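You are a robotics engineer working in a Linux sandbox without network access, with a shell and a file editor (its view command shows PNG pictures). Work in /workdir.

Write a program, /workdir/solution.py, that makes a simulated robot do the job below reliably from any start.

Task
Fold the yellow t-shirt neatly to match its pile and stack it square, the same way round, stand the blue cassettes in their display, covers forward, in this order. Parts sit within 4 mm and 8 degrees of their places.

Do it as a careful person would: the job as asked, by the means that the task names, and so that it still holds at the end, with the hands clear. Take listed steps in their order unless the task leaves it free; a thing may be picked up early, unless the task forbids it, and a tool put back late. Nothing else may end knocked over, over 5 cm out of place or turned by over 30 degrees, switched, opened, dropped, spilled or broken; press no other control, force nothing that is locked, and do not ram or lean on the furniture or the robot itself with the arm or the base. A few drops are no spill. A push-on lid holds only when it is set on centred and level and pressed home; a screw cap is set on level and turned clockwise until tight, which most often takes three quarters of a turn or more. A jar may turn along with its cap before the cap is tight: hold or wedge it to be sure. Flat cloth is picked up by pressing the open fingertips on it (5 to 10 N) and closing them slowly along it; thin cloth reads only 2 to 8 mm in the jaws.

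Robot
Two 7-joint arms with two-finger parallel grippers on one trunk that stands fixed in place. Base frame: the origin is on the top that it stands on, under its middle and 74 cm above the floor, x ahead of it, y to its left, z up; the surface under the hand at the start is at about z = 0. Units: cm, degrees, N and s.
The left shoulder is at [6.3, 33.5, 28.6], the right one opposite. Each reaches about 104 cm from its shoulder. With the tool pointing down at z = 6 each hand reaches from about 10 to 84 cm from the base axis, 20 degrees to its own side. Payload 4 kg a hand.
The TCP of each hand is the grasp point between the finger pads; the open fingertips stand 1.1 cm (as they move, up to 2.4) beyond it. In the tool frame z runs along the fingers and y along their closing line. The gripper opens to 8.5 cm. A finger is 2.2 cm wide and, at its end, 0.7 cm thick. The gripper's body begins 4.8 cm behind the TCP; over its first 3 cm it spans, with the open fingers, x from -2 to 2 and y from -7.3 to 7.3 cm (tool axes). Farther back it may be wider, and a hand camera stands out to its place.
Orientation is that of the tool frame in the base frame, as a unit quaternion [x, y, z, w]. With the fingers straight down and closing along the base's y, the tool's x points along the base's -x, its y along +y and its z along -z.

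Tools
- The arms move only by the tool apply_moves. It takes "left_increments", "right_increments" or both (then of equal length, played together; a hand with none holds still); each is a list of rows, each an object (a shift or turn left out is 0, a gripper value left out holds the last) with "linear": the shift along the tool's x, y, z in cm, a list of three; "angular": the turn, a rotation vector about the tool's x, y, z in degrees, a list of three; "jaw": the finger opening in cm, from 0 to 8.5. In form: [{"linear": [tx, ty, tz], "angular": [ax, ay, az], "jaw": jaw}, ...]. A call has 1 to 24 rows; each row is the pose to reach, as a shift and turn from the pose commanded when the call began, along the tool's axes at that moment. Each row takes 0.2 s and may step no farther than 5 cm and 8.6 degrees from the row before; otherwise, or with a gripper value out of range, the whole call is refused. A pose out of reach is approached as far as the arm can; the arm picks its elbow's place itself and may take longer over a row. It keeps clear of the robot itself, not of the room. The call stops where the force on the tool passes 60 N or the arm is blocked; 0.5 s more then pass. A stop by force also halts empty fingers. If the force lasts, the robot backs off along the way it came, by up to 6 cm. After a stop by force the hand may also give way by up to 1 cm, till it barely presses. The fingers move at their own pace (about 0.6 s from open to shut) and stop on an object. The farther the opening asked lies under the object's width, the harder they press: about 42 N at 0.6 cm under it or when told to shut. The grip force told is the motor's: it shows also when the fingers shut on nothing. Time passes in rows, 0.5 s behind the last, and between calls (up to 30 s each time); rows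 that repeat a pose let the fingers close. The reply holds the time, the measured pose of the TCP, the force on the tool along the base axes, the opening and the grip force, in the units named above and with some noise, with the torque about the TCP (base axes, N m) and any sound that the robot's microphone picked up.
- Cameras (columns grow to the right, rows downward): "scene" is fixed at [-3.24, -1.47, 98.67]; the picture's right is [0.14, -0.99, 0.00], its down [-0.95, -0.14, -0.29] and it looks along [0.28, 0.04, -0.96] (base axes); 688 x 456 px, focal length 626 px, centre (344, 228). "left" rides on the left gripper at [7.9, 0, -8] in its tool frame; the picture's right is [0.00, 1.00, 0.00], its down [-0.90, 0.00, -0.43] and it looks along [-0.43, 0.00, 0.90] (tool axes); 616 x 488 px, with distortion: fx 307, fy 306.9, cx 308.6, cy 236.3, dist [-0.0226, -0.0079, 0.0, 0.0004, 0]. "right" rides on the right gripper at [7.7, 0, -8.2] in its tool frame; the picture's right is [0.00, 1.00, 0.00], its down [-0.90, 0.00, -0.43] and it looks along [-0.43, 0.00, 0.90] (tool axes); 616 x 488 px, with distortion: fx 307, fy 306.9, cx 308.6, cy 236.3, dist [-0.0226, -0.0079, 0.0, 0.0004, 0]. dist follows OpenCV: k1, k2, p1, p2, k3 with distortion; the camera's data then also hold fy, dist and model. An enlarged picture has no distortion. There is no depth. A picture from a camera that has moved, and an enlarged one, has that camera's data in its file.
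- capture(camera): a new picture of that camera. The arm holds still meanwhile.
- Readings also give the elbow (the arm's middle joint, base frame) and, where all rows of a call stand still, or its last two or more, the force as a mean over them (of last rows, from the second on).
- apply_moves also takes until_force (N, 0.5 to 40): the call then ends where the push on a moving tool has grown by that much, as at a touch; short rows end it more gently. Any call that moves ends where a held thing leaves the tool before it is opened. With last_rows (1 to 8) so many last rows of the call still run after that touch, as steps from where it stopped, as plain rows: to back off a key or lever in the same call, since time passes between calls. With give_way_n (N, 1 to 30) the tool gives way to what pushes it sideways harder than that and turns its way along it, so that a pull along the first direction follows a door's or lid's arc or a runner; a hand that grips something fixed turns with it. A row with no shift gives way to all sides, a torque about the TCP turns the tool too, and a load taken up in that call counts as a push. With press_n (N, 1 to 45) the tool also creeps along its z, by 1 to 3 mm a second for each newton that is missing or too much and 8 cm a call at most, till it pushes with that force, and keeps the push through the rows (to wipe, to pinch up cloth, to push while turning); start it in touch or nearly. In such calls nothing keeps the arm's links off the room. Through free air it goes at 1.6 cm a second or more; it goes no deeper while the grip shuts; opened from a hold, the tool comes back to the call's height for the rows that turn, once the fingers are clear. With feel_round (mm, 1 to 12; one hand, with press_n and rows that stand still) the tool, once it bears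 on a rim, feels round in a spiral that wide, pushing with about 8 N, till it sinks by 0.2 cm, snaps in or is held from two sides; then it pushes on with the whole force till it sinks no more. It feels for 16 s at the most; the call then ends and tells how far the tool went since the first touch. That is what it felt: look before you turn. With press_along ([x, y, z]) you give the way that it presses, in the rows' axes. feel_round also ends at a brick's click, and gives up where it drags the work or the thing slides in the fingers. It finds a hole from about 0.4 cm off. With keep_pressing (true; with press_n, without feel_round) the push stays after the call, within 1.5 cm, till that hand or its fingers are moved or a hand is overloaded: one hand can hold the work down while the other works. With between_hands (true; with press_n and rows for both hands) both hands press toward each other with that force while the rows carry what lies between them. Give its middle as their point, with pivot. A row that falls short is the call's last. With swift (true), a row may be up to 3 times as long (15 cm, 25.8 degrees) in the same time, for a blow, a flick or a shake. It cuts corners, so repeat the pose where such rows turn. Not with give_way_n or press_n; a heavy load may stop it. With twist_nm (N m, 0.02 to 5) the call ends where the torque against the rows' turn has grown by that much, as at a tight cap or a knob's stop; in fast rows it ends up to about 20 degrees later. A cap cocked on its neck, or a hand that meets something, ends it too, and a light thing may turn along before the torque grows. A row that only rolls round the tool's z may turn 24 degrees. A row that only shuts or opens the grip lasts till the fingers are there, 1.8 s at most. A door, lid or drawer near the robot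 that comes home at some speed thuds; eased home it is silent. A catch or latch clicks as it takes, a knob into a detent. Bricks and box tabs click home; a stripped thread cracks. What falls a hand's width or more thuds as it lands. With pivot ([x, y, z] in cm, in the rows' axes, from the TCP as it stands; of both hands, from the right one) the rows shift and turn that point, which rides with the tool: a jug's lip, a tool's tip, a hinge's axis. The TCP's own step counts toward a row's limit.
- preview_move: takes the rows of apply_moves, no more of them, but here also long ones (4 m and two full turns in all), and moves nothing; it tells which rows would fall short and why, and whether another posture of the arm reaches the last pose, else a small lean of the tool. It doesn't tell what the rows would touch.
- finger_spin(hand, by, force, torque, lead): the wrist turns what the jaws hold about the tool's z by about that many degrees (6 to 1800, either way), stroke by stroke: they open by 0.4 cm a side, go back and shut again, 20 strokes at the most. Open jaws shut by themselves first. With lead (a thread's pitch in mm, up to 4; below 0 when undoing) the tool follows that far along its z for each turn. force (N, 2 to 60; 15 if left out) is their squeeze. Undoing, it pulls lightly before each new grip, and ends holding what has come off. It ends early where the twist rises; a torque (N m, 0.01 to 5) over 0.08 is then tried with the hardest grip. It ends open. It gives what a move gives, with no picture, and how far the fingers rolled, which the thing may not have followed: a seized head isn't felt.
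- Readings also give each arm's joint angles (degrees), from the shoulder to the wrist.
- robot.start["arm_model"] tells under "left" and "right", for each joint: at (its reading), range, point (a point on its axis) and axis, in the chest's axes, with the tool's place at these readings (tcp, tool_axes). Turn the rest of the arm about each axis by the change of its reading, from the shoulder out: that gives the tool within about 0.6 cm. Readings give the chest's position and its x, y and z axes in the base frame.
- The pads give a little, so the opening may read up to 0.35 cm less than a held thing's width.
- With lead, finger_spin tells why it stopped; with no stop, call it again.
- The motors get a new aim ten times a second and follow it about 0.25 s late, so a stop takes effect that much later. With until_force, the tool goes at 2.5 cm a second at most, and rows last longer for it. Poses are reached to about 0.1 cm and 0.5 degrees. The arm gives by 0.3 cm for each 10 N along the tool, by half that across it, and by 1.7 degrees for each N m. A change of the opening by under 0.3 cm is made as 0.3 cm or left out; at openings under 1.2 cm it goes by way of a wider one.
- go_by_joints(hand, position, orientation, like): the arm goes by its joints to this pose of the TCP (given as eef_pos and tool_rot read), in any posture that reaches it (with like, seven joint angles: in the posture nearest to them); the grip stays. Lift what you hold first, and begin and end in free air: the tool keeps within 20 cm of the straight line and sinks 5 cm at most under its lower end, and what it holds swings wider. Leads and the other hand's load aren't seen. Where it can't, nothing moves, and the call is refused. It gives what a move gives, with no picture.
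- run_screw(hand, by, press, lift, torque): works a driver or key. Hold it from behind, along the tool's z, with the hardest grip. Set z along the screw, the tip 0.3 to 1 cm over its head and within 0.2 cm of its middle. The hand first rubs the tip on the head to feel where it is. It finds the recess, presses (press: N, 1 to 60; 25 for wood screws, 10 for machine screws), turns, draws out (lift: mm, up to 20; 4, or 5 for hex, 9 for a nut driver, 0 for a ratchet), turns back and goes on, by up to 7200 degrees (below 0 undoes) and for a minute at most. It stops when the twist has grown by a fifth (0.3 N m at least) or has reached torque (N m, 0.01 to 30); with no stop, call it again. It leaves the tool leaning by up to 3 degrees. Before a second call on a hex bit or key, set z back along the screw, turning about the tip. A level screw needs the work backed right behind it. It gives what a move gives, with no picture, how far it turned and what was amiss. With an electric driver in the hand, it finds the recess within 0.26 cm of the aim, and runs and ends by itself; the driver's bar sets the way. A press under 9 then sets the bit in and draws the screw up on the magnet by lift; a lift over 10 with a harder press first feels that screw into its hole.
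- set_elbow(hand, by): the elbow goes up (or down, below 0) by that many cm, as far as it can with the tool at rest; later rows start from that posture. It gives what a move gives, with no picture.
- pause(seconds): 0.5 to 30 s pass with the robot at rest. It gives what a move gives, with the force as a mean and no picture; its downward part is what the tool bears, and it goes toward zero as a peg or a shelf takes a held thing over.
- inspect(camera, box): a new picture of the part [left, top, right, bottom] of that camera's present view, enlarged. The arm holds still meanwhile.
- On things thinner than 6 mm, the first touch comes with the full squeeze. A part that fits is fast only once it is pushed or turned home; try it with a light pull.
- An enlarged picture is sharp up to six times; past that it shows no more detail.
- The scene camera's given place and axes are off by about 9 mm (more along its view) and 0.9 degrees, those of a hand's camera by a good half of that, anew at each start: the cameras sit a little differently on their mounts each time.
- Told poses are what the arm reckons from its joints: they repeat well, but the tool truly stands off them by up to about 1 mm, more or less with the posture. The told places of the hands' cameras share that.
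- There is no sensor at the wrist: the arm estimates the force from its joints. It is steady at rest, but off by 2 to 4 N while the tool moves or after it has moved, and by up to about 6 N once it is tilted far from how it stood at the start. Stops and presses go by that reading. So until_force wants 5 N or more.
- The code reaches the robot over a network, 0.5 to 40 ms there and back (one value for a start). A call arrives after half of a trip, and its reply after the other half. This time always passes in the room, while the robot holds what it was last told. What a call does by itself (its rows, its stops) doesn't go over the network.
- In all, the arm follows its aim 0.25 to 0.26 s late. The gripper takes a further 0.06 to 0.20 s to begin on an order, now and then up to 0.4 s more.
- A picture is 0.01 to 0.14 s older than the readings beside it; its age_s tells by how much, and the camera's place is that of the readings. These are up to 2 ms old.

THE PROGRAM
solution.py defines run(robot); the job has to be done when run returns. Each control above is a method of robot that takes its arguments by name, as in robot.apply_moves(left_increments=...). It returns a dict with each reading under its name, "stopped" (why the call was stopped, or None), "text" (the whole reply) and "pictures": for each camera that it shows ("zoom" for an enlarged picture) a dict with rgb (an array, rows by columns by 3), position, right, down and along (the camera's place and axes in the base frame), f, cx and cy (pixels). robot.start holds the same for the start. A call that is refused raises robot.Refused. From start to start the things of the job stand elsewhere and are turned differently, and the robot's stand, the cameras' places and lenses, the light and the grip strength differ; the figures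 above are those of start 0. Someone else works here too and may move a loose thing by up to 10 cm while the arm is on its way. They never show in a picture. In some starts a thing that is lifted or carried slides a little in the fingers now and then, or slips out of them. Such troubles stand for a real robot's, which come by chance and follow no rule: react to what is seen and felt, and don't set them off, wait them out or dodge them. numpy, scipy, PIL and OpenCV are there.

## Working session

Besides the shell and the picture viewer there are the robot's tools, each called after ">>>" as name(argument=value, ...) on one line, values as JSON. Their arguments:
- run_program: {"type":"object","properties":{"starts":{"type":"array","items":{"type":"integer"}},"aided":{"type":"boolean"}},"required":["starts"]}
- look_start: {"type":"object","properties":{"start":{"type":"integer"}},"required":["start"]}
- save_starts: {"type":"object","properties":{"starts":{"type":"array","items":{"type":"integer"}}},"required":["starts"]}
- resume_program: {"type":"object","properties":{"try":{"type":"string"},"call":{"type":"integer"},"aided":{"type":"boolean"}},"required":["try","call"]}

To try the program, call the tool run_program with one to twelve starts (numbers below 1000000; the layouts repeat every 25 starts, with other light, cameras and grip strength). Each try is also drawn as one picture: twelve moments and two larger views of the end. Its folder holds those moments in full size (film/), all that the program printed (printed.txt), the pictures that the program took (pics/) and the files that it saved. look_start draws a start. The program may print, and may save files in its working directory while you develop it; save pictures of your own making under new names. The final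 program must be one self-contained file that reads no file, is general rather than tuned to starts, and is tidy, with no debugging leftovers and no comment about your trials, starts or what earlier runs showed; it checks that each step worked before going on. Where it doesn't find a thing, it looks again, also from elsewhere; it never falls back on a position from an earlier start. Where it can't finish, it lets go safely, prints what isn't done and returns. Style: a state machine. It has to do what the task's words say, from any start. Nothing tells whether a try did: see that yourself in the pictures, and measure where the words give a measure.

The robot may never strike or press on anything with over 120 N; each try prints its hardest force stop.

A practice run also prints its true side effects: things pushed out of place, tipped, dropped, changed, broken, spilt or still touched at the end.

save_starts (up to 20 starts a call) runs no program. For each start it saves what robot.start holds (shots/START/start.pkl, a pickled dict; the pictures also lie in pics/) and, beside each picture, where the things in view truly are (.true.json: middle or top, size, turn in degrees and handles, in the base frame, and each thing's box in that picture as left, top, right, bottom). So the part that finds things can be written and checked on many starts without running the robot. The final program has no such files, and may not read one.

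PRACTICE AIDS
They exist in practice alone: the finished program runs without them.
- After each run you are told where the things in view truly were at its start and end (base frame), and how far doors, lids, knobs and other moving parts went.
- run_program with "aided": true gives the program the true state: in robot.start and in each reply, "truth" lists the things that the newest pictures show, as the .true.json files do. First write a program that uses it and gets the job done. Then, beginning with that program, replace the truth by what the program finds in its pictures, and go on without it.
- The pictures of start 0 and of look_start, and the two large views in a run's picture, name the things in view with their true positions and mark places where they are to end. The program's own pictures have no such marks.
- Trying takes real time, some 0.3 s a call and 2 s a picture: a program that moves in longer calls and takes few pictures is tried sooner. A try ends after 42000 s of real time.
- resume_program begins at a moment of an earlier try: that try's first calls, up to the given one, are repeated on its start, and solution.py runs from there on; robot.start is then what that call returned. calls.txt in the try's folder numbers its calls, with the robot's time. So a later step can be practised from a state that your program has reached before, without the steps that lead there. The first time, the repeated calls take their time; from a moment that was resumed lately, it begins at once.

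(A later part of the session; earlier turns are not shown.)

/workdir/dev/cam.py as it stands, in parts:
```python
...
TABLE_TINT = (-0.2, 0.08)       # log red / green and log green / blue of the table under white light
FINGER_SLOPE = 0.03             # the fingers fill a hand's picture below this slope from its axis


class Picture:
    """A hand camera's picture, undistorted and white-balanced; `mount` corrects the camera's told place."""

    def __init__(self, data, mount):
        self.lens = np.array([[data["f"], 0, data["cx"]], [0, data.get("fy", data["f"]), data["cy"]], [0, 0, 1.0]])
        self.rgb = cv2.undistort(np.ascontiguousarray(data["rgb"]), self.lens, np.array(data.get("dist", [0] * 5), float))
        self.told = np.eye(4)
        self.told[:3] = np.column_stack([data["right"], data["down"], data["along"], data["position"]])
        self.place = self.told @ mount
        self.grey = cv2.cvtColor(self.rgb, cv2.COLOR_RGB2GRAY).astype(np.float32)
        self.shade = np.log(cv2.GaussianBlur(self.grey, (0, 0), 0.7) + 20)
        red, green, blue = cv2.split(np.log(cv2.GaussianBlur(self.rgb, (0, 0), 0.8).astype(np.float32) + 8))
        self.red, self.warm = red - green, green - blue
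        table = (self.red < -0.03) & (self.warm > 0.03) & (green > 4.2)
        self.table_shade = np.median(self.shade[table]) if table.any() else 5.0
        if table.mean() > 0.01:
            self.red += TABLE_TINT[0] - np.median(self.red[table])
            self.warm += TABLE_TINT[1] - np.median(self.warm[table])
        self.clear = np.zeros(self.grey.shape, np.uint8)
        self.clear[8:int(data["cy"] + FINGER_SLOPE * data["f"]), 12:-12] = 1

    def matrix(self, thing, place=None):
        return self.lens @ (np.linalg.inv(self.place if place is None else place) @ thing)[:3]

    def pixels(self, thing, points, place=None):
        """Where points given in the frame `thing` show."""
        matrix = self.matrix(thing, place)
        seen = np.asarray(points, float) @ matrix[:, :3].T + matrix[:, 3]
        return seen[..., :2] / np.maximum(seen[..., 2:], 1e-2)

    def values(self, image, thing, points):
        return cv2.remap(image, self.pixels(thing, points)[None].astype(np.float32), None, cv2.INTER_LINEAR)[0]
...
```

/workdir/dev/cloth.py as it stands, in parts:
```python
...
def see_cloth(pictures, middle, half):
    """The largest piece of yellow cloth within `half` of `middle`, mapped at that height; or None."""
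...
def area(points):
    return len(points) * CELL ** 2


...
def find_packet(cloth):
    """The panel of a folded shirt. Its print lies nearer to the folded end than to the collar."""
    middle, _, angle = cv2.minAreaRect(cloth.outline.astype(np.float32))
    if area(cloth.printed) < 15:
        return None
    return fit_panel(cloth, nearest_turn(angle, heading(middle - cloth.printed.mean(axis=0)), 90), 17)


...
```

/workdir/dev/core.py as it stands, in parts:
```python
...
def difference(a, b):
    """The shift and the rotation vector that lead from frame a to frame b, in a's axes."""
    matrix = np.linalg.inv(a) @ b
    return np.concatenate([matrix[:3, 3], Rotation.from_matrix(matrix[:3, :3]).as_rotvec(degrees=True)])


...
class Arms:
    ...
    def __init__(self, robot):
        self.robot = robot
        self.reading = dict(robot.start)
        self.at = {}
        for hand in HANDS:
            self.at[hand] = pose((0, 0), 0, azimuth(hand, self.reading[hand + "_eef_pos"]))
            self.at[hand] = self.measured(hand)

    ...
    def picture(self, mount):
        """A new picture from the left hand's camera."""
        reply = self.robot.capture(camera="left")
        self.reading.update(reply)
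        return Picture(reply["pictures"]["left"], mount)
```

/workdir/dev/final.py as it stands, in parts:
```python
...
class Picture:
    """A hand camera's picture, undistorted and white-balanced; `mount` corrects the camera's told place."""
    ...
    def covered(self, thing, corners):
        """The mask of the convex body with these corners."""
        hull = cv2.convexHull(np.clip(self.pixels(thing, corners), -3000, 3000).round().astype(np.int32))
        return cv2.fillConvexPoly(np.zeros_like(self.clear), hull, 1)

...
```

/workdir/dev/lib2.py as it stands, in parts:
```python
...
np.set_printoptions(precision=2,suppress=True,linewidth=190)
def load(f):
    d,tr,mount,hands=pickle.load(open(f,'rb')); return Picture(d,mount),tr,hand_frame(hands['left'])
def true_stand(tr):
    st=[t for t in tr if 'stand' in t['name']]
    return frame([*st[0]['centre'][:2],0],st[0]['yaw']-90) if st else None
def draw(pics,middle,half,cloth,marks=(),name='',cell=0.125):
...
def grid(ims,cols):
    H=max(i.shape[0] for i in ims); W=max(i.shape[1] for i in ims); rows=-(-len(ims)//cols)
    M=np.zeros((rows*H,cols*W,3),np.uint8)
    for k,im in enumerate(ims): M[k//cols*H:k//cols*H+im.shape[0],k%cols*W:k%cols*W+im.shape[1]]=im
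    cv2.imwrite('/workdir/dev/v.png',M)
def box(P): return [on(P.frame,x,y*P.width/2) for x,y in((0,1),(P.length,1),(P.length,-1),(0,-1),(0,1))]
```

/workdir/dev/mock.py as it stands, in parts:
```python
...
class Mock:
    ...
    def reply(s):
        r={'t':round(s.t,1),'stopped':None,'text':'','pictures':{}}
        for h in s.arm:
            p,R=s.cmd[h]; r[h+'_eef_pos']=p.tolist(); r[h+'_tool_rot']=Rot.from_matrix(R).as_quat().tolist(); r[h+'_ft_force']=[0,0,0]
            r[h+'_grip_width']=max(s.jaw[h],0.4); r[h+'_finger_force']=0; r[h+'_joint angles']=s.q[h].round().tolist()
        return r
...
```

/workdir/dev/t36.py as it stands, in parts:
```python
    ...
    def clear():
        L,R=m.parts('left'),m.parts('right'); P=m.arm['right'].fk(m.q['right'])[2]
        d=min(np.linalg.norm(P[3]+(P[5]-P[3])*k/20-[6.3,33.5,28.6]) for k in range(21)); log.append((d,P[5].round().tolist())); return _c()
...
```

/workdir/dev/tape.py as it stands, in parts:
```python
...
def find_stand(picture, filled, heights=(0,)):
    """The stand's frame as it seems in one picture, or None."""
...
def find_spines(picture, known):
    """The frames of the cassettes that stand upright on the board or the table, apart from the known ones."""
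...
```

View /workdir/dev/v.png

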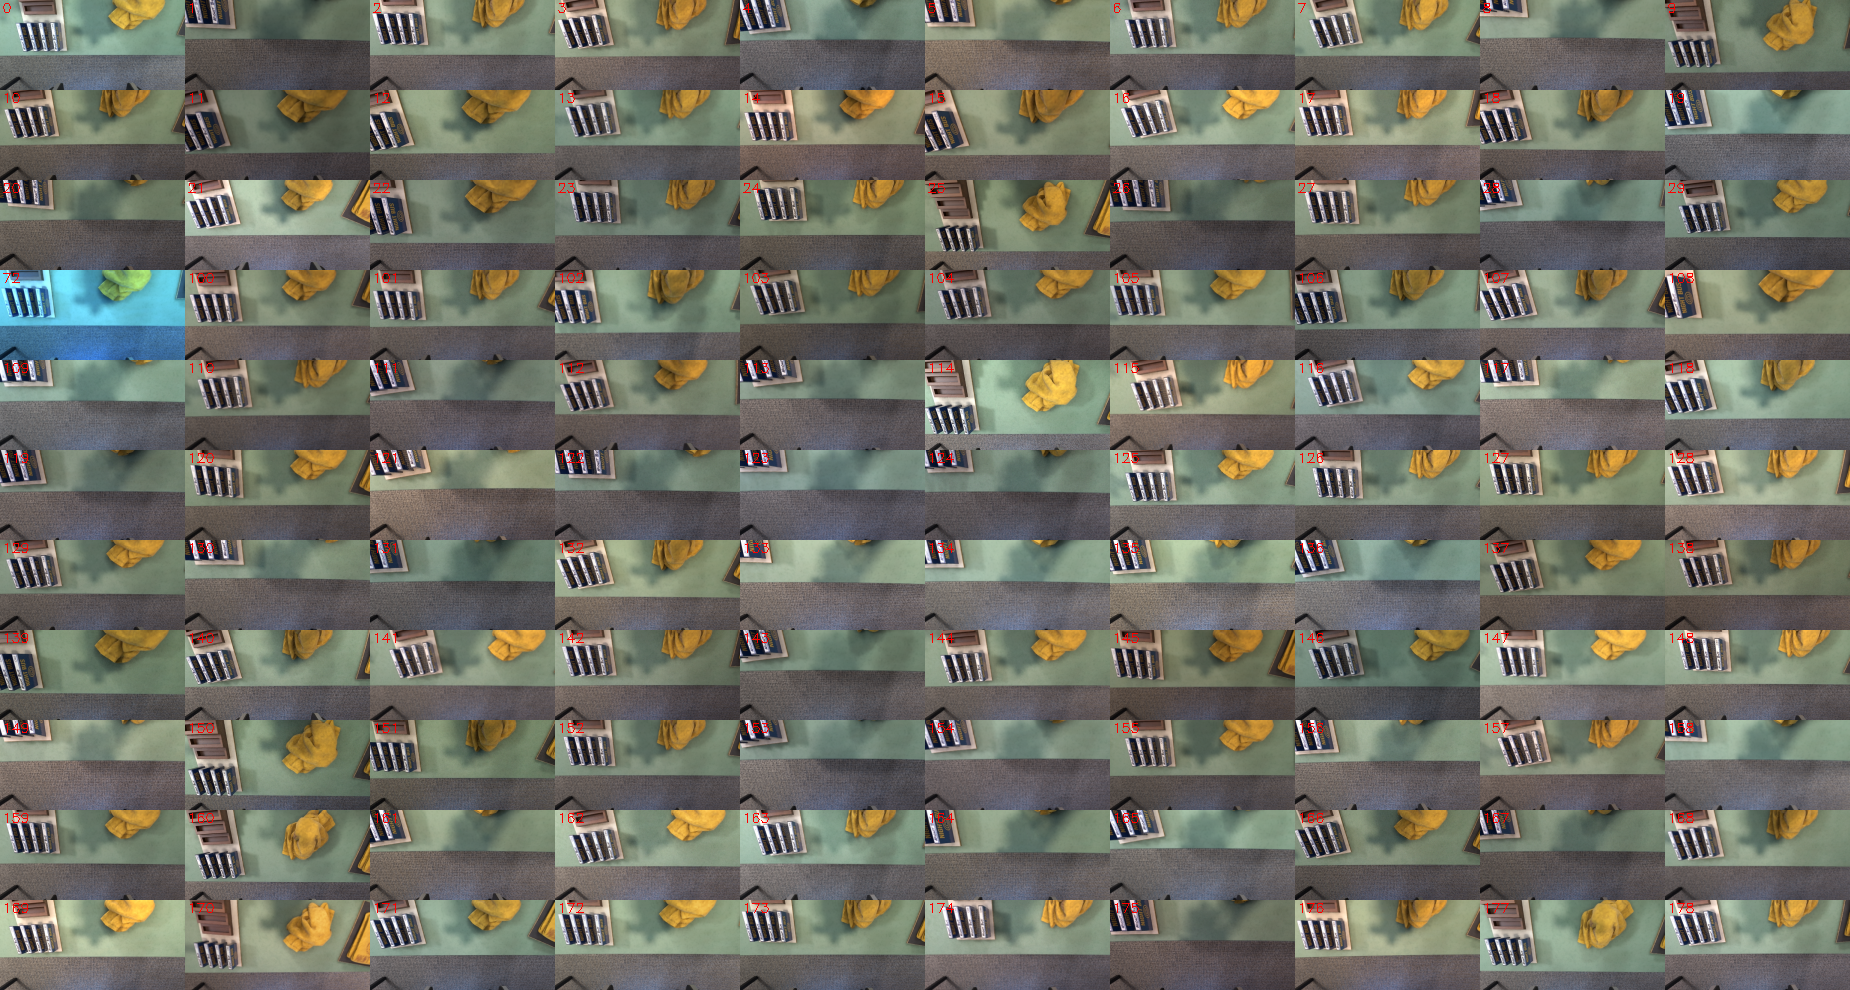

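```bash
cd /workdir/dev; cat > t45.py <<'E'
from lib2 import *
ims=[]
def raw(p):
    r,g,b=cv2.split(np.log(cv2.GaussianBlur(p.rgb,(0,0),0.8).astype(np.float32)+8)); return r-g,g-b,g
for run,ks in (('024_start72',(1,2,6,7,9,10)),('024_start69',(1,8))):
  for k in ks:
    p,tr,h=load(glob.glob('../runs/%s/%02d_*.pkl'%(run,k))[0]); r,w,g=raw(p)
    a=cv2.applyColorMap(np.clip((r+0.9)/1.4*255,0,255).astype(np.uint8),cv2.COLORMAP_JET)[:260]
    b=cv2.applyColorMap(np.clip((w+0.4)/1.4*255,0,255).astype(np.uint8),cv2.COLORMAP_JET)[:260]
    ims+=[p.rgb[:260,:,::-1],a,b]
    print(run,k,[ (round(float(r[y,x]),2),round(float(w[y,x]),2)) for x,y in ((200,30),(300,230),(400,40),(420,200),(560,130))])
ims=[cv2.resize(np.ascontiguousarray(i),None,fx=.7,fy=.7,interpolation=cv2.INTER_AREA) for i in ims]
grid(ims,3)
E
python3 t45.py; python3 - <<'E'
import cv2,numpy as np
a=[cv2.imread(f'/workdir/shots/72/pics/000_{c}.png') for c in ('scene','right')]
cv2.imwrite('/workdir/dev/v0.png',np.hstack([a[0],a[1][:456]]))
E
```

```text
024_start72 1 [(-0.65, -0.11), (-0.65, -0.1), (-0.66, -0.08), (-0.49, -0.22), (-0.68, -0.05)]
024_start72 2 [(-0.53, -0.13), (-0.65, -0.1), (-0.25, -0.02), (-0.7, -0.14), (-0.64, -0.09)]
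024_start72 6 [(-0.66, -0.14), (-0.43, 0.17), (-0.66, -0.1), (-0.52, 0.05), (-0.67, -0.09)]
024_start72 7 [(-0.71, -0.12), (-0.26, 0.75), (-0.65, -0.12), (-0.66, -0.05), (-0.31, 0.56)]
024_start72 9 [(-0.71, -0.1), (-0.69, -0.02), (-0.65, -0.1), (-0.61, -0.23), (-0.65, -0.07)]
024_start72 10 [(-0.7, -0.12), (-0.67, -0.03), (-0.65, -0.11), (-0.64, -0.04), (-0.65, -0.08)]
024_start69 1 [(-0.08, 0.18), (-0.07, 0.19), (-0.09, 0.2), (-0.04, 0.16), (-0.09, 0.22)]
024_start69 8 [(-0.12, 0.17), (0.31, 1.05), (-0.08, 0.17), (-0.1, 0.23), (0.28, 0.92)]
```

View /workdir/dev/v.png

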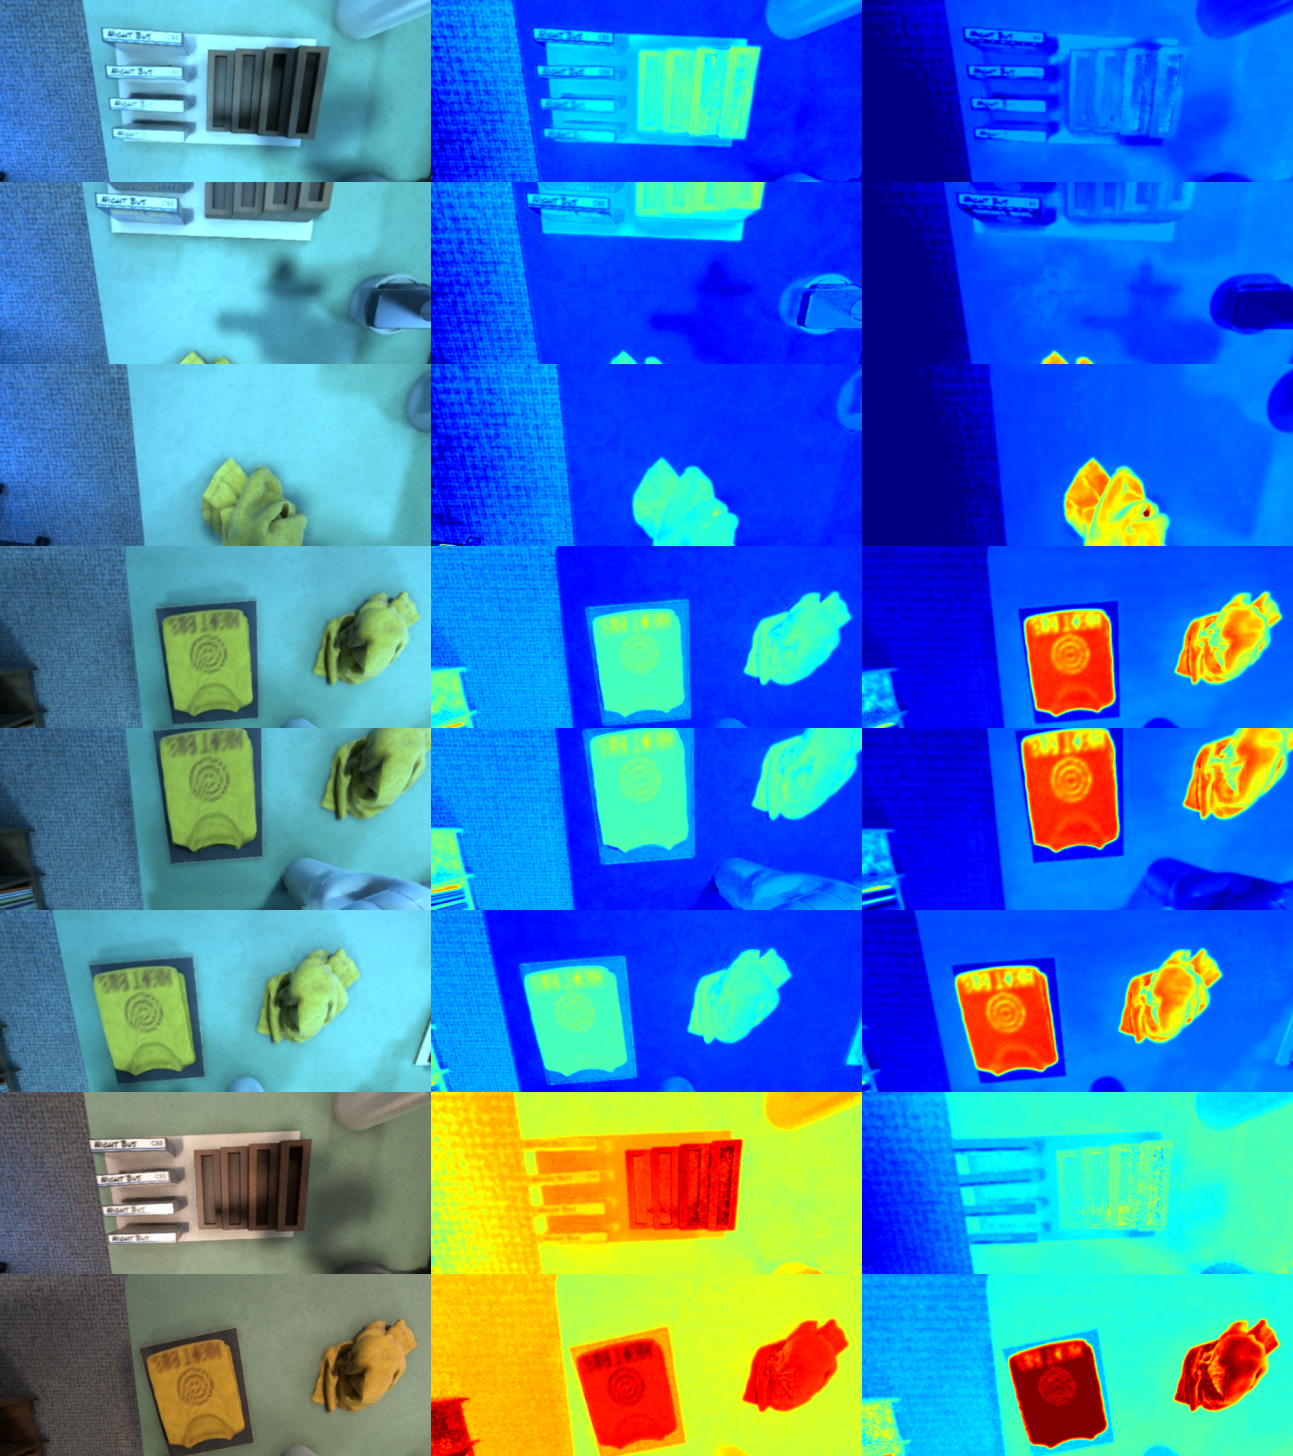

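View /workdir/dev/v0.png

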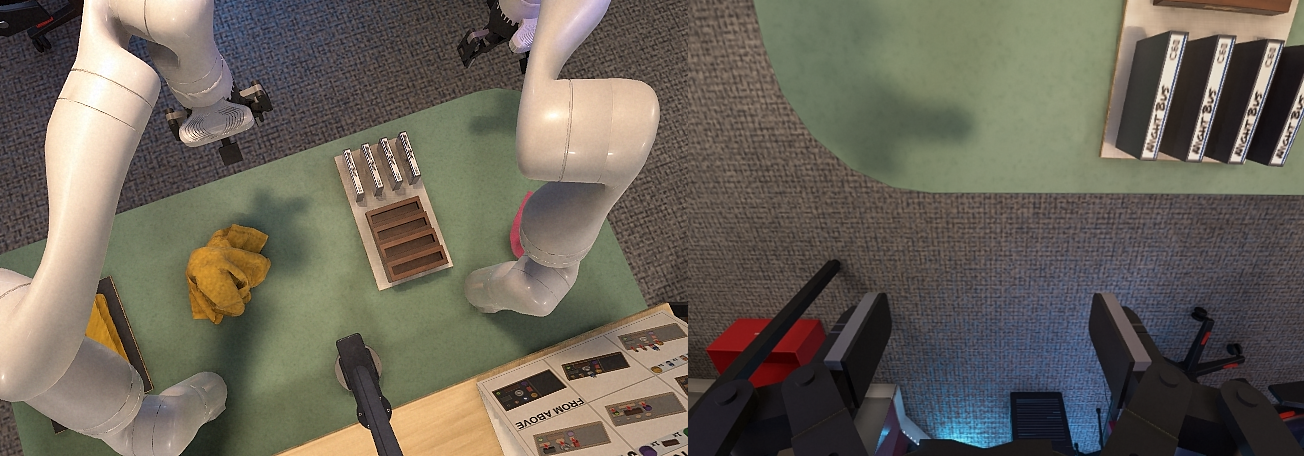

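```bash
cd /workdir/dev; cat > t46.py <<'E'
from lib2 import *
import os
for cam in ('right','scene','left'):
  rows=[];ims=[]
  for s in sorted(int(d) for d in os.listdir('../shots')):
    st=pickle.load(open(f'../shots/{s}/start.pkl','rb')); d=st['pictures'][cam]
    p=Picture(d,np.eye(4))
    r,g,b=cv2.split(np.log(cv2.GaussianBlur(p.rgb,(0,0),0.8).astype(np.float32)+8))
    m=(p.covered(np.eye(4),[(x,y,0) for x in (10,48) for y in (-60,60)])&(p.clear if cam!='scene' else 1))>0
    H,xe,ye=np.histogram2d((r-g)[m],(g-b)[m],bins=[np.arange(-1.2,0.8,0.02),np.arange(-0.8,1.2,0.02)])
    H=cv2.GaussianBlur(H,(0,0),1.5); i,j=np.unravel_index(H.argmax(),H.shape)
    t=m&(abs(r-g-xe[i])<.06)&(abs(g-b-ye[j])<.06)
    G=cv2.cvtColor(d['rgb'],cv2.COLOR_RGB2GRAY).astype(np.float32)
    noise=np.median(abs(G-cv2.GaussianBlur(G,(0,0),1.5))[t]); sharp=np.percentile(abs(cv2.Laplacian(cv2.GaussianBlur(G,(0,0),.6),-1)),99.5)/np.median(G[t])
    rows.append((s,xe[i]+.01,ye[j]+.01,np.median(g[t]),noise,sharp))
  R=np.array(rows); print(cam); print(np.percentile(R,(0,2,10,50,90,98,100),axis=0)[:,1:])
  z=abs(R-np.median(R,0))/(1.48*np.median(abs(R-np.median(R,0)),0)+1e-6); print(R[z[:,1:].max(1)>3.2])
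E
python3 t46.py
```

```text
right
[[-0.37  0.01  4.84  0.48  0.17]
 [-0.21  0.07  4.89  0.51  0.18]
 [-0.17  0.11  4.95  0.55  0.22]
 [-0.11  0.17  5.05  0.85  0.34]
 [-0.09  0.19  5.19  1.33  0.47]
 [-0.05  0.23  5.25  1.44  0.59]
 [ 0.01  0.23  5.38  1.47  0.65]]
[[ 16.    -0.21   0.11   5.01   1.3    0.27]
 [ 28.    -0.21   0.07   4.9    0.55   0.35]
 [109.    -0.21   0.09   5.08   1.06   0.33]
 [117.     0.01   0.23   5.2    0.64   0.31]
 [123.    -0.17   0.07   5.06   1.06   0.38]
 [166.    -0.37   0.01   5.17   0.71   0.37]
 [172.    -0.07   0.19   5.38   1.16   0.4 ]]
scene
[[-0.21  0.09  4.56  0.68  0.37]
 [-0.19  0.13  4.65  0.71  0.38]
 [-0.17  0.15  4.71  0.78  0.45]
 [-0.11  0.17  4.82  1.04  0.68]
 [-0.09  0.23  4.96  1.48  0.93]
 [-0.05  0.25  5.04  1.59  1.08]
 [-0.05  0.27  5.06  1.73  1.15]]
[[  7.    -0.21   0.15   4.82   1.59   0.76]
 [ 24.    -0.17   0.27   4.71   0.75   0.46]
 [139.    -0.07   0.27   4.79   0.8    0.68]]
left
[[-0.67 -0.11  4.63  0.47  0.14]
 [-0.19  0.09  4.73  0.49  0.18]
 [-0.15  0.13  4.8   0.55  0.21]
 [-0.11  0.15  4.99  0.75  0.32]
 [-0.07  0.21  5.11  1.32  0.48]
 [-0.05  0.21  5.19  1.47  0.57]
 [-0.01  0.23  5.34  1.52  0.66]]
[[  0.    -0.21   0.13   5.11   0.67   0.33]
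 [ 14.    -0.01   0.21   5.02   0.55   0.32]
 [ 72.    -0.67  -0.11   5.34   0.69   0.21]
 [117.    -0.09   0.17   5.11   1.52   0.31]
 [126.    -0.13   0.15   5.     0.93   0.66]]
```

```bash
cd /workdir/dev; for f in core cam tape cloth job0 job1 job2; do cp $f.py ${f}_024.py; done
python3 - <<'E'
s=open('cam.py').read()
old=s[s.index('class Picture:'):s.index('    def matrix(self')]
new='''class Picture:
    """A hand camera's picture, undistorted and white-balanced. `mount` corrects the camera's told place, and `tint` is the
    colour in which this camera shows the table; without one, the picture has to show much of the table."""

    def __init__(self, data, mount, tint=None):
        self.lens = np.array([[data["f"], 0, data["cx"]], [0, data.get("fy", data["f"]), data["cy"]], [0, 0, 1.0]])
        self.rgb = cv2.undistort(np.ascontiguousarray(data["rgb"]), self.lens, np.array(data.get("dist", [0] * 5), float))
        self.told = np.eye(4)
        self.told[:3] = np.column_stack([data["right"], data["down"], data["along"], data["position"]])
        self.place = self.told @ mount
        self.grey = cv2.cvtColor(self.rgb, cv2.COLOR_RGB2GRAY).astype(np.float32)
        self.shade = np.log(cv2.GaussianBlur(self.grey, (0, 0), 0.7) + 20)
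        self.clear = np.zeros(self.grey.shape, np.uint8)
        self.clear[8:int(data["cy"] + FINGER_SLOPE * data["f"]), 12:-12] = 1
        red, green, blue = cv2.split(np.log(cv2.GaussianBlur(self.rgb, (0, 0), 0.8).astype(np.float32) + 8))
        colours = np.stack([red - green, green - blue, green], axis=-1)
        self.tint = commonest(colours[self.covered(np.eye(4), TABLE_TOP) & self.clear > 0]) if tint is None else tint
        table = ((colours - self.tint) * [-1, 1, 1] > [-0.08, -0.12, -0.75]).all(axis=-1)
        self.table_shade = np.median(self.shade[table]) if table.any() else self.tint[2]
        cast = (np.median(colours[table], axis=0) if table.mean() > 0.01 else self.tint)[:2] - TABLE_TINT
        glare = self.rgb[..., 1:].min(axis=-1) > 245
        self.red, self.warm = (np.where(glare, 0, colours[..., k] - cast[k]).astype(np.float32) for k in (0, 1))

'''
s=s.replace(old,'''def commonest(colours):
    """The colour round which most of these lie."""
    some = colours[::len(colours) // 600 + 1]
    near = (abs(some[:, None, :2] - some[None, :, :2]) < 0.04).all(axis=-1)
    return np.median(some[near[near.sum(axis=1).argmax()]], axis=0)


'''+new)
s=s.replace('FINGER_SLOPE = 0.03 ','TABLE_TOP = [(x, y, 0) for x in (10, 48) for y in (-50, 50)]\nFINGER_SLOPE = 0.03 ')
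open('cam.py','w').write(s)
s=open('core.py').read()
s=s.replace('''        self.at = {}
''','''        self.at, self.tint = {}, None
''').replace('''        return Picture(reply["pictures"]["left"], mount)''','''        picture = Picture(reply["pictures"]["left"], mount, self.tint)
        self.tint = picture.tint
        return picture''')
open('core.py','w').write(s)
s=open('lib2.py').read()
s=s.replace('''    d,tr,mount,hands=pickle.load(open(f,'rb')); return Picture(d,mount),tr''','''    d,tr,mount,hands=pickle.load(open(f,'rb')); return Picture(d,mount,tint_of(os.path.dirname(f))),tr''').replace('def load(f):','''import os,functools
@functools.lru_cache(None)
def tint_of(d):
    x=pickle.load(open(sorted(glob.glob(d+'/01_*.pkl'))[0],'rb')); return Picture(x[0],x[2]).tint
def load(f):''')
open('lib2.py','w').write(s)
E
cat > t47.py <<'E'
from lib2 import *
G={}; exec(''.join(open('/workdir/dev/'+f).read() for f in ('core_024.py','cam_024.py')),G)
for d in sorted(glob.glob('../runs/02[134]_start*')):
    fs=sorted(glob.glob(d+'/*.pkl'))[::2][:45]; D=[]
    for f in fs:
        x=pickle.load(open(f,'rb')); a=G['Picture'](x[0],x[2]); t=time.time(); b=load(f)[0]; dt=time.time()-t
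        D.append((np.median(a.red-b.red),np.median(a.warm-b.warm),a.table_shade-b.table_shade,(b.red==0).mean()))
    D=np.array(D); print(d[8:],tint_of(d),abs(D).max(0),np.median(abs(D),0),round(dt,3))
E
python3 t47.py
```

```text
021_start11 [-0.1   0.16  4.7 ] [0.   0.   0.03 0.  ] [0.   0.   0.02 0.  ] 0.025
021_start13 [-0.14  0.16  5.05] [0.   0.   0.01 0.01] [0. 0. 0. 0.] 0.028
021_start15 [-0.06  0.21  5.02] [0.   0.   0.01 0.  ] [0. 0. 0. 0.] 0.029
021_start17 [-0.04  0.22  5.15] [0.01 0.   0.05 0.01] [0.   0.   0.02 0.  ] 0.027
021_start21 [-0.09  0.14  5.17] [0.   0.   0.01 0.02] [0. 0. 0. 0.] 0.022
021_start23 [-0.12  0.14  4.92] [0. 0. 0. 0.] [0. 0. 0. 0.] 0.027
021_start24 [-0.1   0.23  4.89] [0. 0. 0. 0.] [0. 0. 0. 0.] 0.028
021_start25 [-0.09  0.22  5.09] [0.   0.   0.02 0.  ] [0. 0. 0. 0.] 0.03
021_start26 [-0.1   0.18  4.87] [0.   0.   0.01 0.  ] [0. 0. 0. 0.] 0.027
021_start27 [-0.08  0.2   5.  ] [0.   0.   0.02 0.  ] [0. 0. 0. 0.] 0.028
021_start28 [-0.15  0.11  5.13] [0.   0.   0.04 0.01] [0.   0.   0.01 0.  ] 0.027
021_start7 [-0.11  0.19  5.09] [0.   0.   0.02 0.  ] [0. 0. 0. 0.] 0.026
023_start12 [-0.09  0.23  5.06] [0.   0.01 0.02 0.01] [0. 0. 0. 0.] 0.026
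023_start13 [-0.14  0.16  5.05] [0.   0.   0.03 0.  ] [0. 0. 0. 0.] 0.029
023_start14 [-0.01  0.22  5.16] [0.2  0.13 0.47 0.01] [0.03 0.02 0.22 0.  ] 0.026
023_start15 [-0.05  0.21  5.02] [0.   0.   0.01 0.01] [0. 0. 0. 0.] 0.026
023_start16 [-0.09  0.17  5.1 ] [0.   0.   0.   0.01] [0. 0. 0. 0.] 0.027
023_start17 [-0.03  0.22  5.16] [0.   0.01 0.04 0.01] [0.   0.   0.01 0.  ] 0.027
023_start18 [-0.08  0.19  5.  ] [0.   0.   0.01 0.01] [0. 0. 0. 0.] 0.026
023_start19 [-0.17  0.11  5.18] [0.   0.   0.02 0.06] [0.   0.   0.   0.01] 0.029
023_start20 [-0.1   0.21  4.92] [0.   0.   0.02 0.  ] [0. 0. 0. 0.] 0.031
023_start21 [-0.09  0.14  5.18] [0.   0.   0.03 0.08] [0.   0.   0.   0.01] 0.029
023_start22 [-0.1   0.15  4.91] [0.   0.   0.01 0.  ] [0. 0. 0. 0.] 0.033
023_start23 [-0.12  0.14  4.92] [0.   0.   0.   0.01] [0. 0. 0. 0.] 0.032
024_start51 [-0.11  0.17  5.03] [0.   0.   0.01 0.  ] [0. 0. 0. 0.] 0.036
024_start54 [-0.08  0.22  5.16] [0.   0.   0.06 0.01] [0. 0. 0. 0.] 0.033
024_start55 [-0.09  0.21  4.8 ] [0.   0.   0.05 0.  ] [0.   0.   0.01 0.  ] 0.029
024_start56 [-0.07  0.19  5.04] [0. 0. 0. 0.] [0. 0. 0. 0.] 0.029
024_start58 [-0.16  0.11  4.83] [0.   0.   0.01 0.  ] [0. 0. 0. 0.] 0.031
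024_start59 [-0.1   0.15  4.96] [0.   0.   0.01 0.  ] [0. 0. 0. 0.] 0.029
024_start60 [-0.08  0.22  5.02] [0.   0.   0.01 0.  ] [0. 0. 0. 0.] 0.028
024_start61 [-0.11  0.15  5.08] [0.   0.   0.01 0.01] [0. 0. 0. 0.] 0.03
024_start62 [-0.17  0.15  5.31] [0.   0.   0.06 0.07] [0.   0.   0.02 0.02] 0.031
024_start69 [-0.08  0.19  5.07] [0.   0.   0.08 0.01] [0. 0. 0. 0.] 0.029
024_start71 [-0.08  0.2   5.  ] [0.   0.   0.04 0.  ] [0. 0. 0. 0.] 0.03
024_start72 [-0.66 -0.09  5.37] [0.39 0.73 0.09 0.03] [0.38 0.71 0.04 0.01] 0.033
```

```bash
cd /workdir/dev; cat > t48.py <<'E'
import lib2
from lib2 import *
lib2.note=lambda *a: print('   ',*a)
d='../runs/024_start72/'
ims=[]
for k in (1,3,5):
    p,tr,h=load(glob.glob(d+'%02d_*.pkl'%k)[0]); s=find_stand(p,[],(-1.5,0,1.5)); print(k,None if s is None else difference(true_stand(tr),s))
    for c in find_spines(p,[]): print('  spine',difference(np.eye(4),c))
for k,place in ((7,(29,55)),(8,(29,55)),(10,(29,55)),(7,(29,20)),(10,(29,20))):
    p,tr,h=load(glob.glob(d+'%02d_*.pkl'%k)[0]); c=see_cloth([p],(*place,3.6),(20,18)); P=find_packet(c); print(k,area(c.points),area(c.printed),P and P[1:])
    ims.append(draw([p],(*place,3.6),(20,18),c,[box(P)] if P else []))
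grid(ims,5)
E
python3 t48.py
```

```text
1 [ 0.49 -0.1  -0.44  0.2  -1.35  0.24]
    far 1.0 True [-0.27 -0.11  0.64  0.    0.    1.85]
    far 0.75 True [ -0.33   0.11   0.92   0.     0.   177.61]
    far 0.92 True [   0.03   -0.22    0.03   -0.     -0.   -179.91]
    far 0.96 True [  0.02  -0.15   0.1    0.     0.   179.21]
    far 0.75 False [  -0.01    0.03    0.     -0.     -0.   -178.64]
    far 1.0 True [-0.2  -0.15  0.71  0.    0.    1.04]
    far 0.71 False [  -0.01    0.04    0.     -0.     -0.   -178.65]
    far 0.75 False [-0.1   0.04  0.19  0.    0.    1.22]
    far 0.71 False [  -0.09   -0.1    -0.     -0.     -0.   -178.82]
    far 0.75 False [  0.07  -0.16  -0.05   0.     0.   178.24]
    far 0.75 False [-0.28 -0.13 -0.89  0.    0.   -1.86]
    far 0.75 False [-0.08  0.25  0.08  0.    0.   -1.87]
    far 0.71 True [-0.1   0.13  0.93  0.    0.   -2.16]
    far 0.71 False [ 0.21  0.07  0.01  0.    0.   -1.8 ]
    far 0.75 False [   0.2    -0.04    0.03   -0.     -0.   -178.9 ]
    far 0.67 False [   0.03   -0.19   -0.02   -0.     -0.   -178.86]
    far 0.75 False [   0.12    0.11   -0.01   -0.     -0.   -175.63]
    far 0.54 False [-0.3   0.13  0.    0.    0.    1.03]
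    far 0.67 True [ 0.06 -0.16  0.01  0.    0.   -2.14]
    far 0.67 False [0.08 0.09 0.01 0.   0.   1.06]
    far 0.67 True [-0.04  0.06  0.    0.    0.   -1.8 ]
    far 0.71 False [-0.13  0.05  0.02  0.    0.   -5.09]
    far 0.54 False [  0.2   -0.08   0.     0.     0.   178.06]
    far 0.71 False [  -0.04   -0.04    0.     -0.     -0.   -175.65]
    far 0.5 False [   0.     -0.06   -0.01   -0.     -0.   -178.8 ]
    far 0.5 False [ 0.    0.12 -0.01  0.    0.   -1.81]
    far 0.67 False [0.09 0.09 0.01 0.   0.   1.1 ]
    far 0.75 False [ 0.02  0.27 -0.01  0.    0.   -4.86]
    far 0.75 False [-0.04 -0.    0.06  0.    0.    4.2 ]
    far 0.75 False [ 0.27  0.35 -0.88  0.    0.    4.07]
    far 0.71 False [-0.03  0.01  0.    0.    0.    1.  ]
    far 0.67 True [ 0.08 -0.15  0.01  0.    0.   -5.1 ]
    far 0.75 False [   0.11   -0.05    0.01   -0.     -0.   -175.91]
    far 0.67 True [-0.04 -0.2   0.01  0.    0.   -5.14]
    far 0.75 False [-0.16 -0.08 -0.88  0.    0.   -4.87]
    far 0.75 False [  0.34  -0.35  -0.93   0.     0.   175.24]
    far 0.75 False [  0.12   0.07   0.14   0.     0.   175.22]
    far 0.71 False [  0.01  -0.06   0.     0.     0.   178.05]
    far 0.71 False [-0.16  0.01  0.01  0.    0.    1.02]
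    far 0.75 False [-0.2   0.34 -0.78  0.    0.    4.22]
  spine [ 39.86 -18.03   5.04   0.     0.    -1.15]
  spine [ 39.87 -26.97   4.43   0.     0.   177.09]
  spine [ 39.98 -22.6    4.5    0.     0.   179.21]
  spine [ 39.97 -13.75   5.11   0.     0.    -1.96]
3 [ 0.43 -0.67  0.22 11.36 -0.02 -0.03]
    far 1.0 True [-0.26 -0.16  0.59  0.    0.    0.95]
    far 0.75 True [ 0.04  0.01 -0.    0.    0.   -1.66]
    far 0.75 True [-0.12 -0.01  0.01  0.    0.    1.28]
    far 0.75 True [ 0.05  0.06 -0.    0.    0.   -1.69]
    far 0.75 True [-0.14 -0.08  0.01  0.    0.    1.31]
    far 0.71 True [ 0.12 -0.11 -0.    0.    0.   -1.86]
    far 0.75 True [ 0.02 -0.18 -0.01  0.    0.   -1.78]
    far 0.5 True [-0.   -0.05 -0.    0.    0.   -1.75]
    far 0.5 True [ 0.    0.02  0.    0.    0.   -1.71]
    far 0.75 True [ 0.07 -0.1  -0.01  0.    0.   -4.66]
    far 0.75 True [-0.1  -0.1   0.01  0.    0.    4.28]
    far 0.75 True [-0.1  -0.07  0.01  0.    0.   -4.67]
    far 0.75 True [ 0.05 -0.01 -0.01  0.    0.    4.3 ]
    far 0.75 True [-0.05 -0.16 -0.01  0.    0.   -4.85]
    far 0.46 True [ 0.    0.04  0.    0.    0.   -4.72]
    far 0.75 True [ 0.03 -0.23 -0.01  0.    0.   -4.77]
    far 0.5 True [-0.01 -0.1  -0.    0.    0.   -4.72]
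    far 0.46 True [ 0.01  0.08  0.    0.    0.   -4.71]
  spine [ 39.6  -26.96   4.99   0.     0.    -2.05]
5 [ 0.47 -0.07 -0.58  0.12 -0.94  0.18]
    far 1.0 True [ 0.12 -0.09  0.94  0.    0.    0.54]
    far 1.0 True [-0.02  0.14  0.53  0.    0.   -0.06]
    far 1.0 True [0.08 0.03 0.53 0.   0.   1.99]
    far 0.75 True [-0.1  -0.09  0.02  0.    0.   -0.44]
    far 0.71 True [-0.07 -0.16  0.01  0.    0.   -0.39]
    far 0.5 True [  -0.06   -0.09   -0.99   -0.     -0.   -179.11]
    far 0.75 False [  -0.04   -0.14    0.04   -0.     -0.   -178.64]
    far 0.54 True [   0.11    0.08   -0.13   -0.     -0.   -179.08]
    far 0.75 False [ 0.06  0.12  0.11  0.    0.   -1.63]
    far 0.75 True [ 0.11 -0.21  0.25  0.    0.   -3.39]
    far 0.54 True [  -0.07   -0.06    0.02   -0.     -0.   -179.16]
    far 0.54 True [  -0.09   -0.05    0.02   -0.     -0.   -178.92]
    far 0.75 False [   0.08   -0.67    0.88   -0.     -0.   -178.67]
    far 0.71 False [0.13 0.18 0.03 0.   0.   1.29]
    far 0.75 False [0.11 0.2  0.02 0.   0.   1.23]
    far 0.75 False [-0.12 -0.03  0.24  0.    0.    1.17]
    far 0.71 False [  0.24  -0.68  -0.8    0.     0.   178.25]
    far 0.75 True [  -0.06    0.11    0.02   -0.     -0.   -176.06]
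    far 0.75 False [ -0.28  -0.69  -0.78   0.     0.   178.28]
    far 0.79 True [ 0.12 -0.05  0.27  0.    0.    2.52]
    far 0.75 False [-0.13  0.04 -0.07  0.    0.   -1.81]
    far 0.67 False [0.09 0.14 0.03 0.   0.   1.15]
    far 0.71 False [  0.16  -0.16   0.03   0.     0.   178.2 ]
    far 0.71 False [-0.11  0.1   0.02  0.    0.    1.16]
    far 0.58 False [-0.52  0.89 -0.96  0.    0.    1.21]
    far 0.71 False [ 0.11 -0.13  0.58  0.    0.    1.12]
    far 0.71 False [ 0.3  -0.69  1.51  0.    0.    1.14]
    far 0.75 False [ -0.01   0.2    0.6    0.     0.   178.18]
    far 0.71 False [-0.16  0.3   0.25  0.    0.   -2.1 ]
    far 0.58 False [ -0.17  -0.86  -0.98   0.     0.   178.25]
    far 0.62 False [-0.04 -0.08  0.07  0.    0.    4.24]
    far 0.71 False [ -0.01  -0.12   0.14   0.     0.   178.2 ]
    far 0.58 False [ -0.07  -0.12   0.03   0.     0.   178.16]
    far 0.62 False [ -0.16   0.06   0.11   0.     0.   175.29]
    far 0.62 False [  0.03   0.73   0.95   0.     0.   175.26]
    far 0.62 False [ 0.15 -0.62  0.98  0.    0.    4.23]
    far 0.75 False [  -0.01   -0.08    0.03   -0.     -0.   -175.66]
    far 0.71 False [-0.08  0.18  0.08  0.    0.   -4.85]
    far 0.71 False [-0.18  0.15  0.04  0.    0.    4.17]
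    far 0.75 False [ 0.09  0.13  0.12  0.    0.   -4.63]
    far 0.71 False [-0.08  0.17  0.03  0.    0.    4.14]
    far 0.75 False [ 0.   -0.48  1.    0.    0.    4.24]
    far 0.75 False [  0.14   0.58   0.98   0.     0.   175.29]
    far 0.54 False [0.04 0.05 0.01 0.   0.   4.11]
    far 0.54 False [-0.1  -0.   -0.    0.    0.    4.14]
    far 0.75 False [ 0.1   0.18 -0.05  0.    0.    4.23]
    far 0.71 False [  0.15   0.02   0.     0.     0.   175.19]
    far 0.5 False [ 0.11  0.16 -0.03  0.    0.   -4.76]
    far 0.5 False [-0.21  0.17 -0.04  0.    0.   -4.75]
    far 0.5 True [  -0.01    0.1     0.     -0.     -0.   -175.9 ]
    far 0.71 False [  0.15  -0.     0.01   0.     0.   175.21]
    far 0.71 False [   0.12   -0.24    0.28   -0.     -0.   -176.04]
    far 0.5 True [  0.06   0.15  -0.09   0.     0.   177.94]
    far 0.75 False [ -0.08   0.2    0.25   0.     0.   172.2 ]
    far 0.71 False [ 0.11  0.    0.    0.    0.   -4.7 ]
    far 1.0 False [ 0.11 -0.04  0.63  0.    0.    2.98]
    far 0.54 True [ -0.11  -0.02  -0.94   0.     0.   177.93]
    far 0.75 False [  0.1   -0.35  -0.67   0.     0.   172.2 ]
    far 0.75 False [ -0.29  -0.4   -0.87   0.     0.   172.26]
    far 0.75 False [ 0.26  0.6  -0.94  0.    0.    7.23]
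  spine [ 40.39 -17.95   4.44   0.     0.    -2.46]
  spine [ 39.98 -26.71   4.03   0.     0.    -3.06]
  spine [ 40.13 -22.32   4.03   0.     0.    -1.01]
7 384.36000000000007 39.84000000000001 (np.float64(18.283930779989316), np.float64(22.32518926502066), np.float64(0.20790343175484338))
8 216.12000000000003 23.480000000000004 (np.float64(14.046635841889522), np.float64(18.880981221285463), np.float64(4.633034822255002))
10 395.7600000000001 41.64000000000001 (np.float64(18.856921360524982), np.float64(22.32955446268453), np.float64(0.2984401322410406))
7 260.88000000000005 0.8400000000000002 None
10 255.72000000000006 0.16000000000000003 None
```

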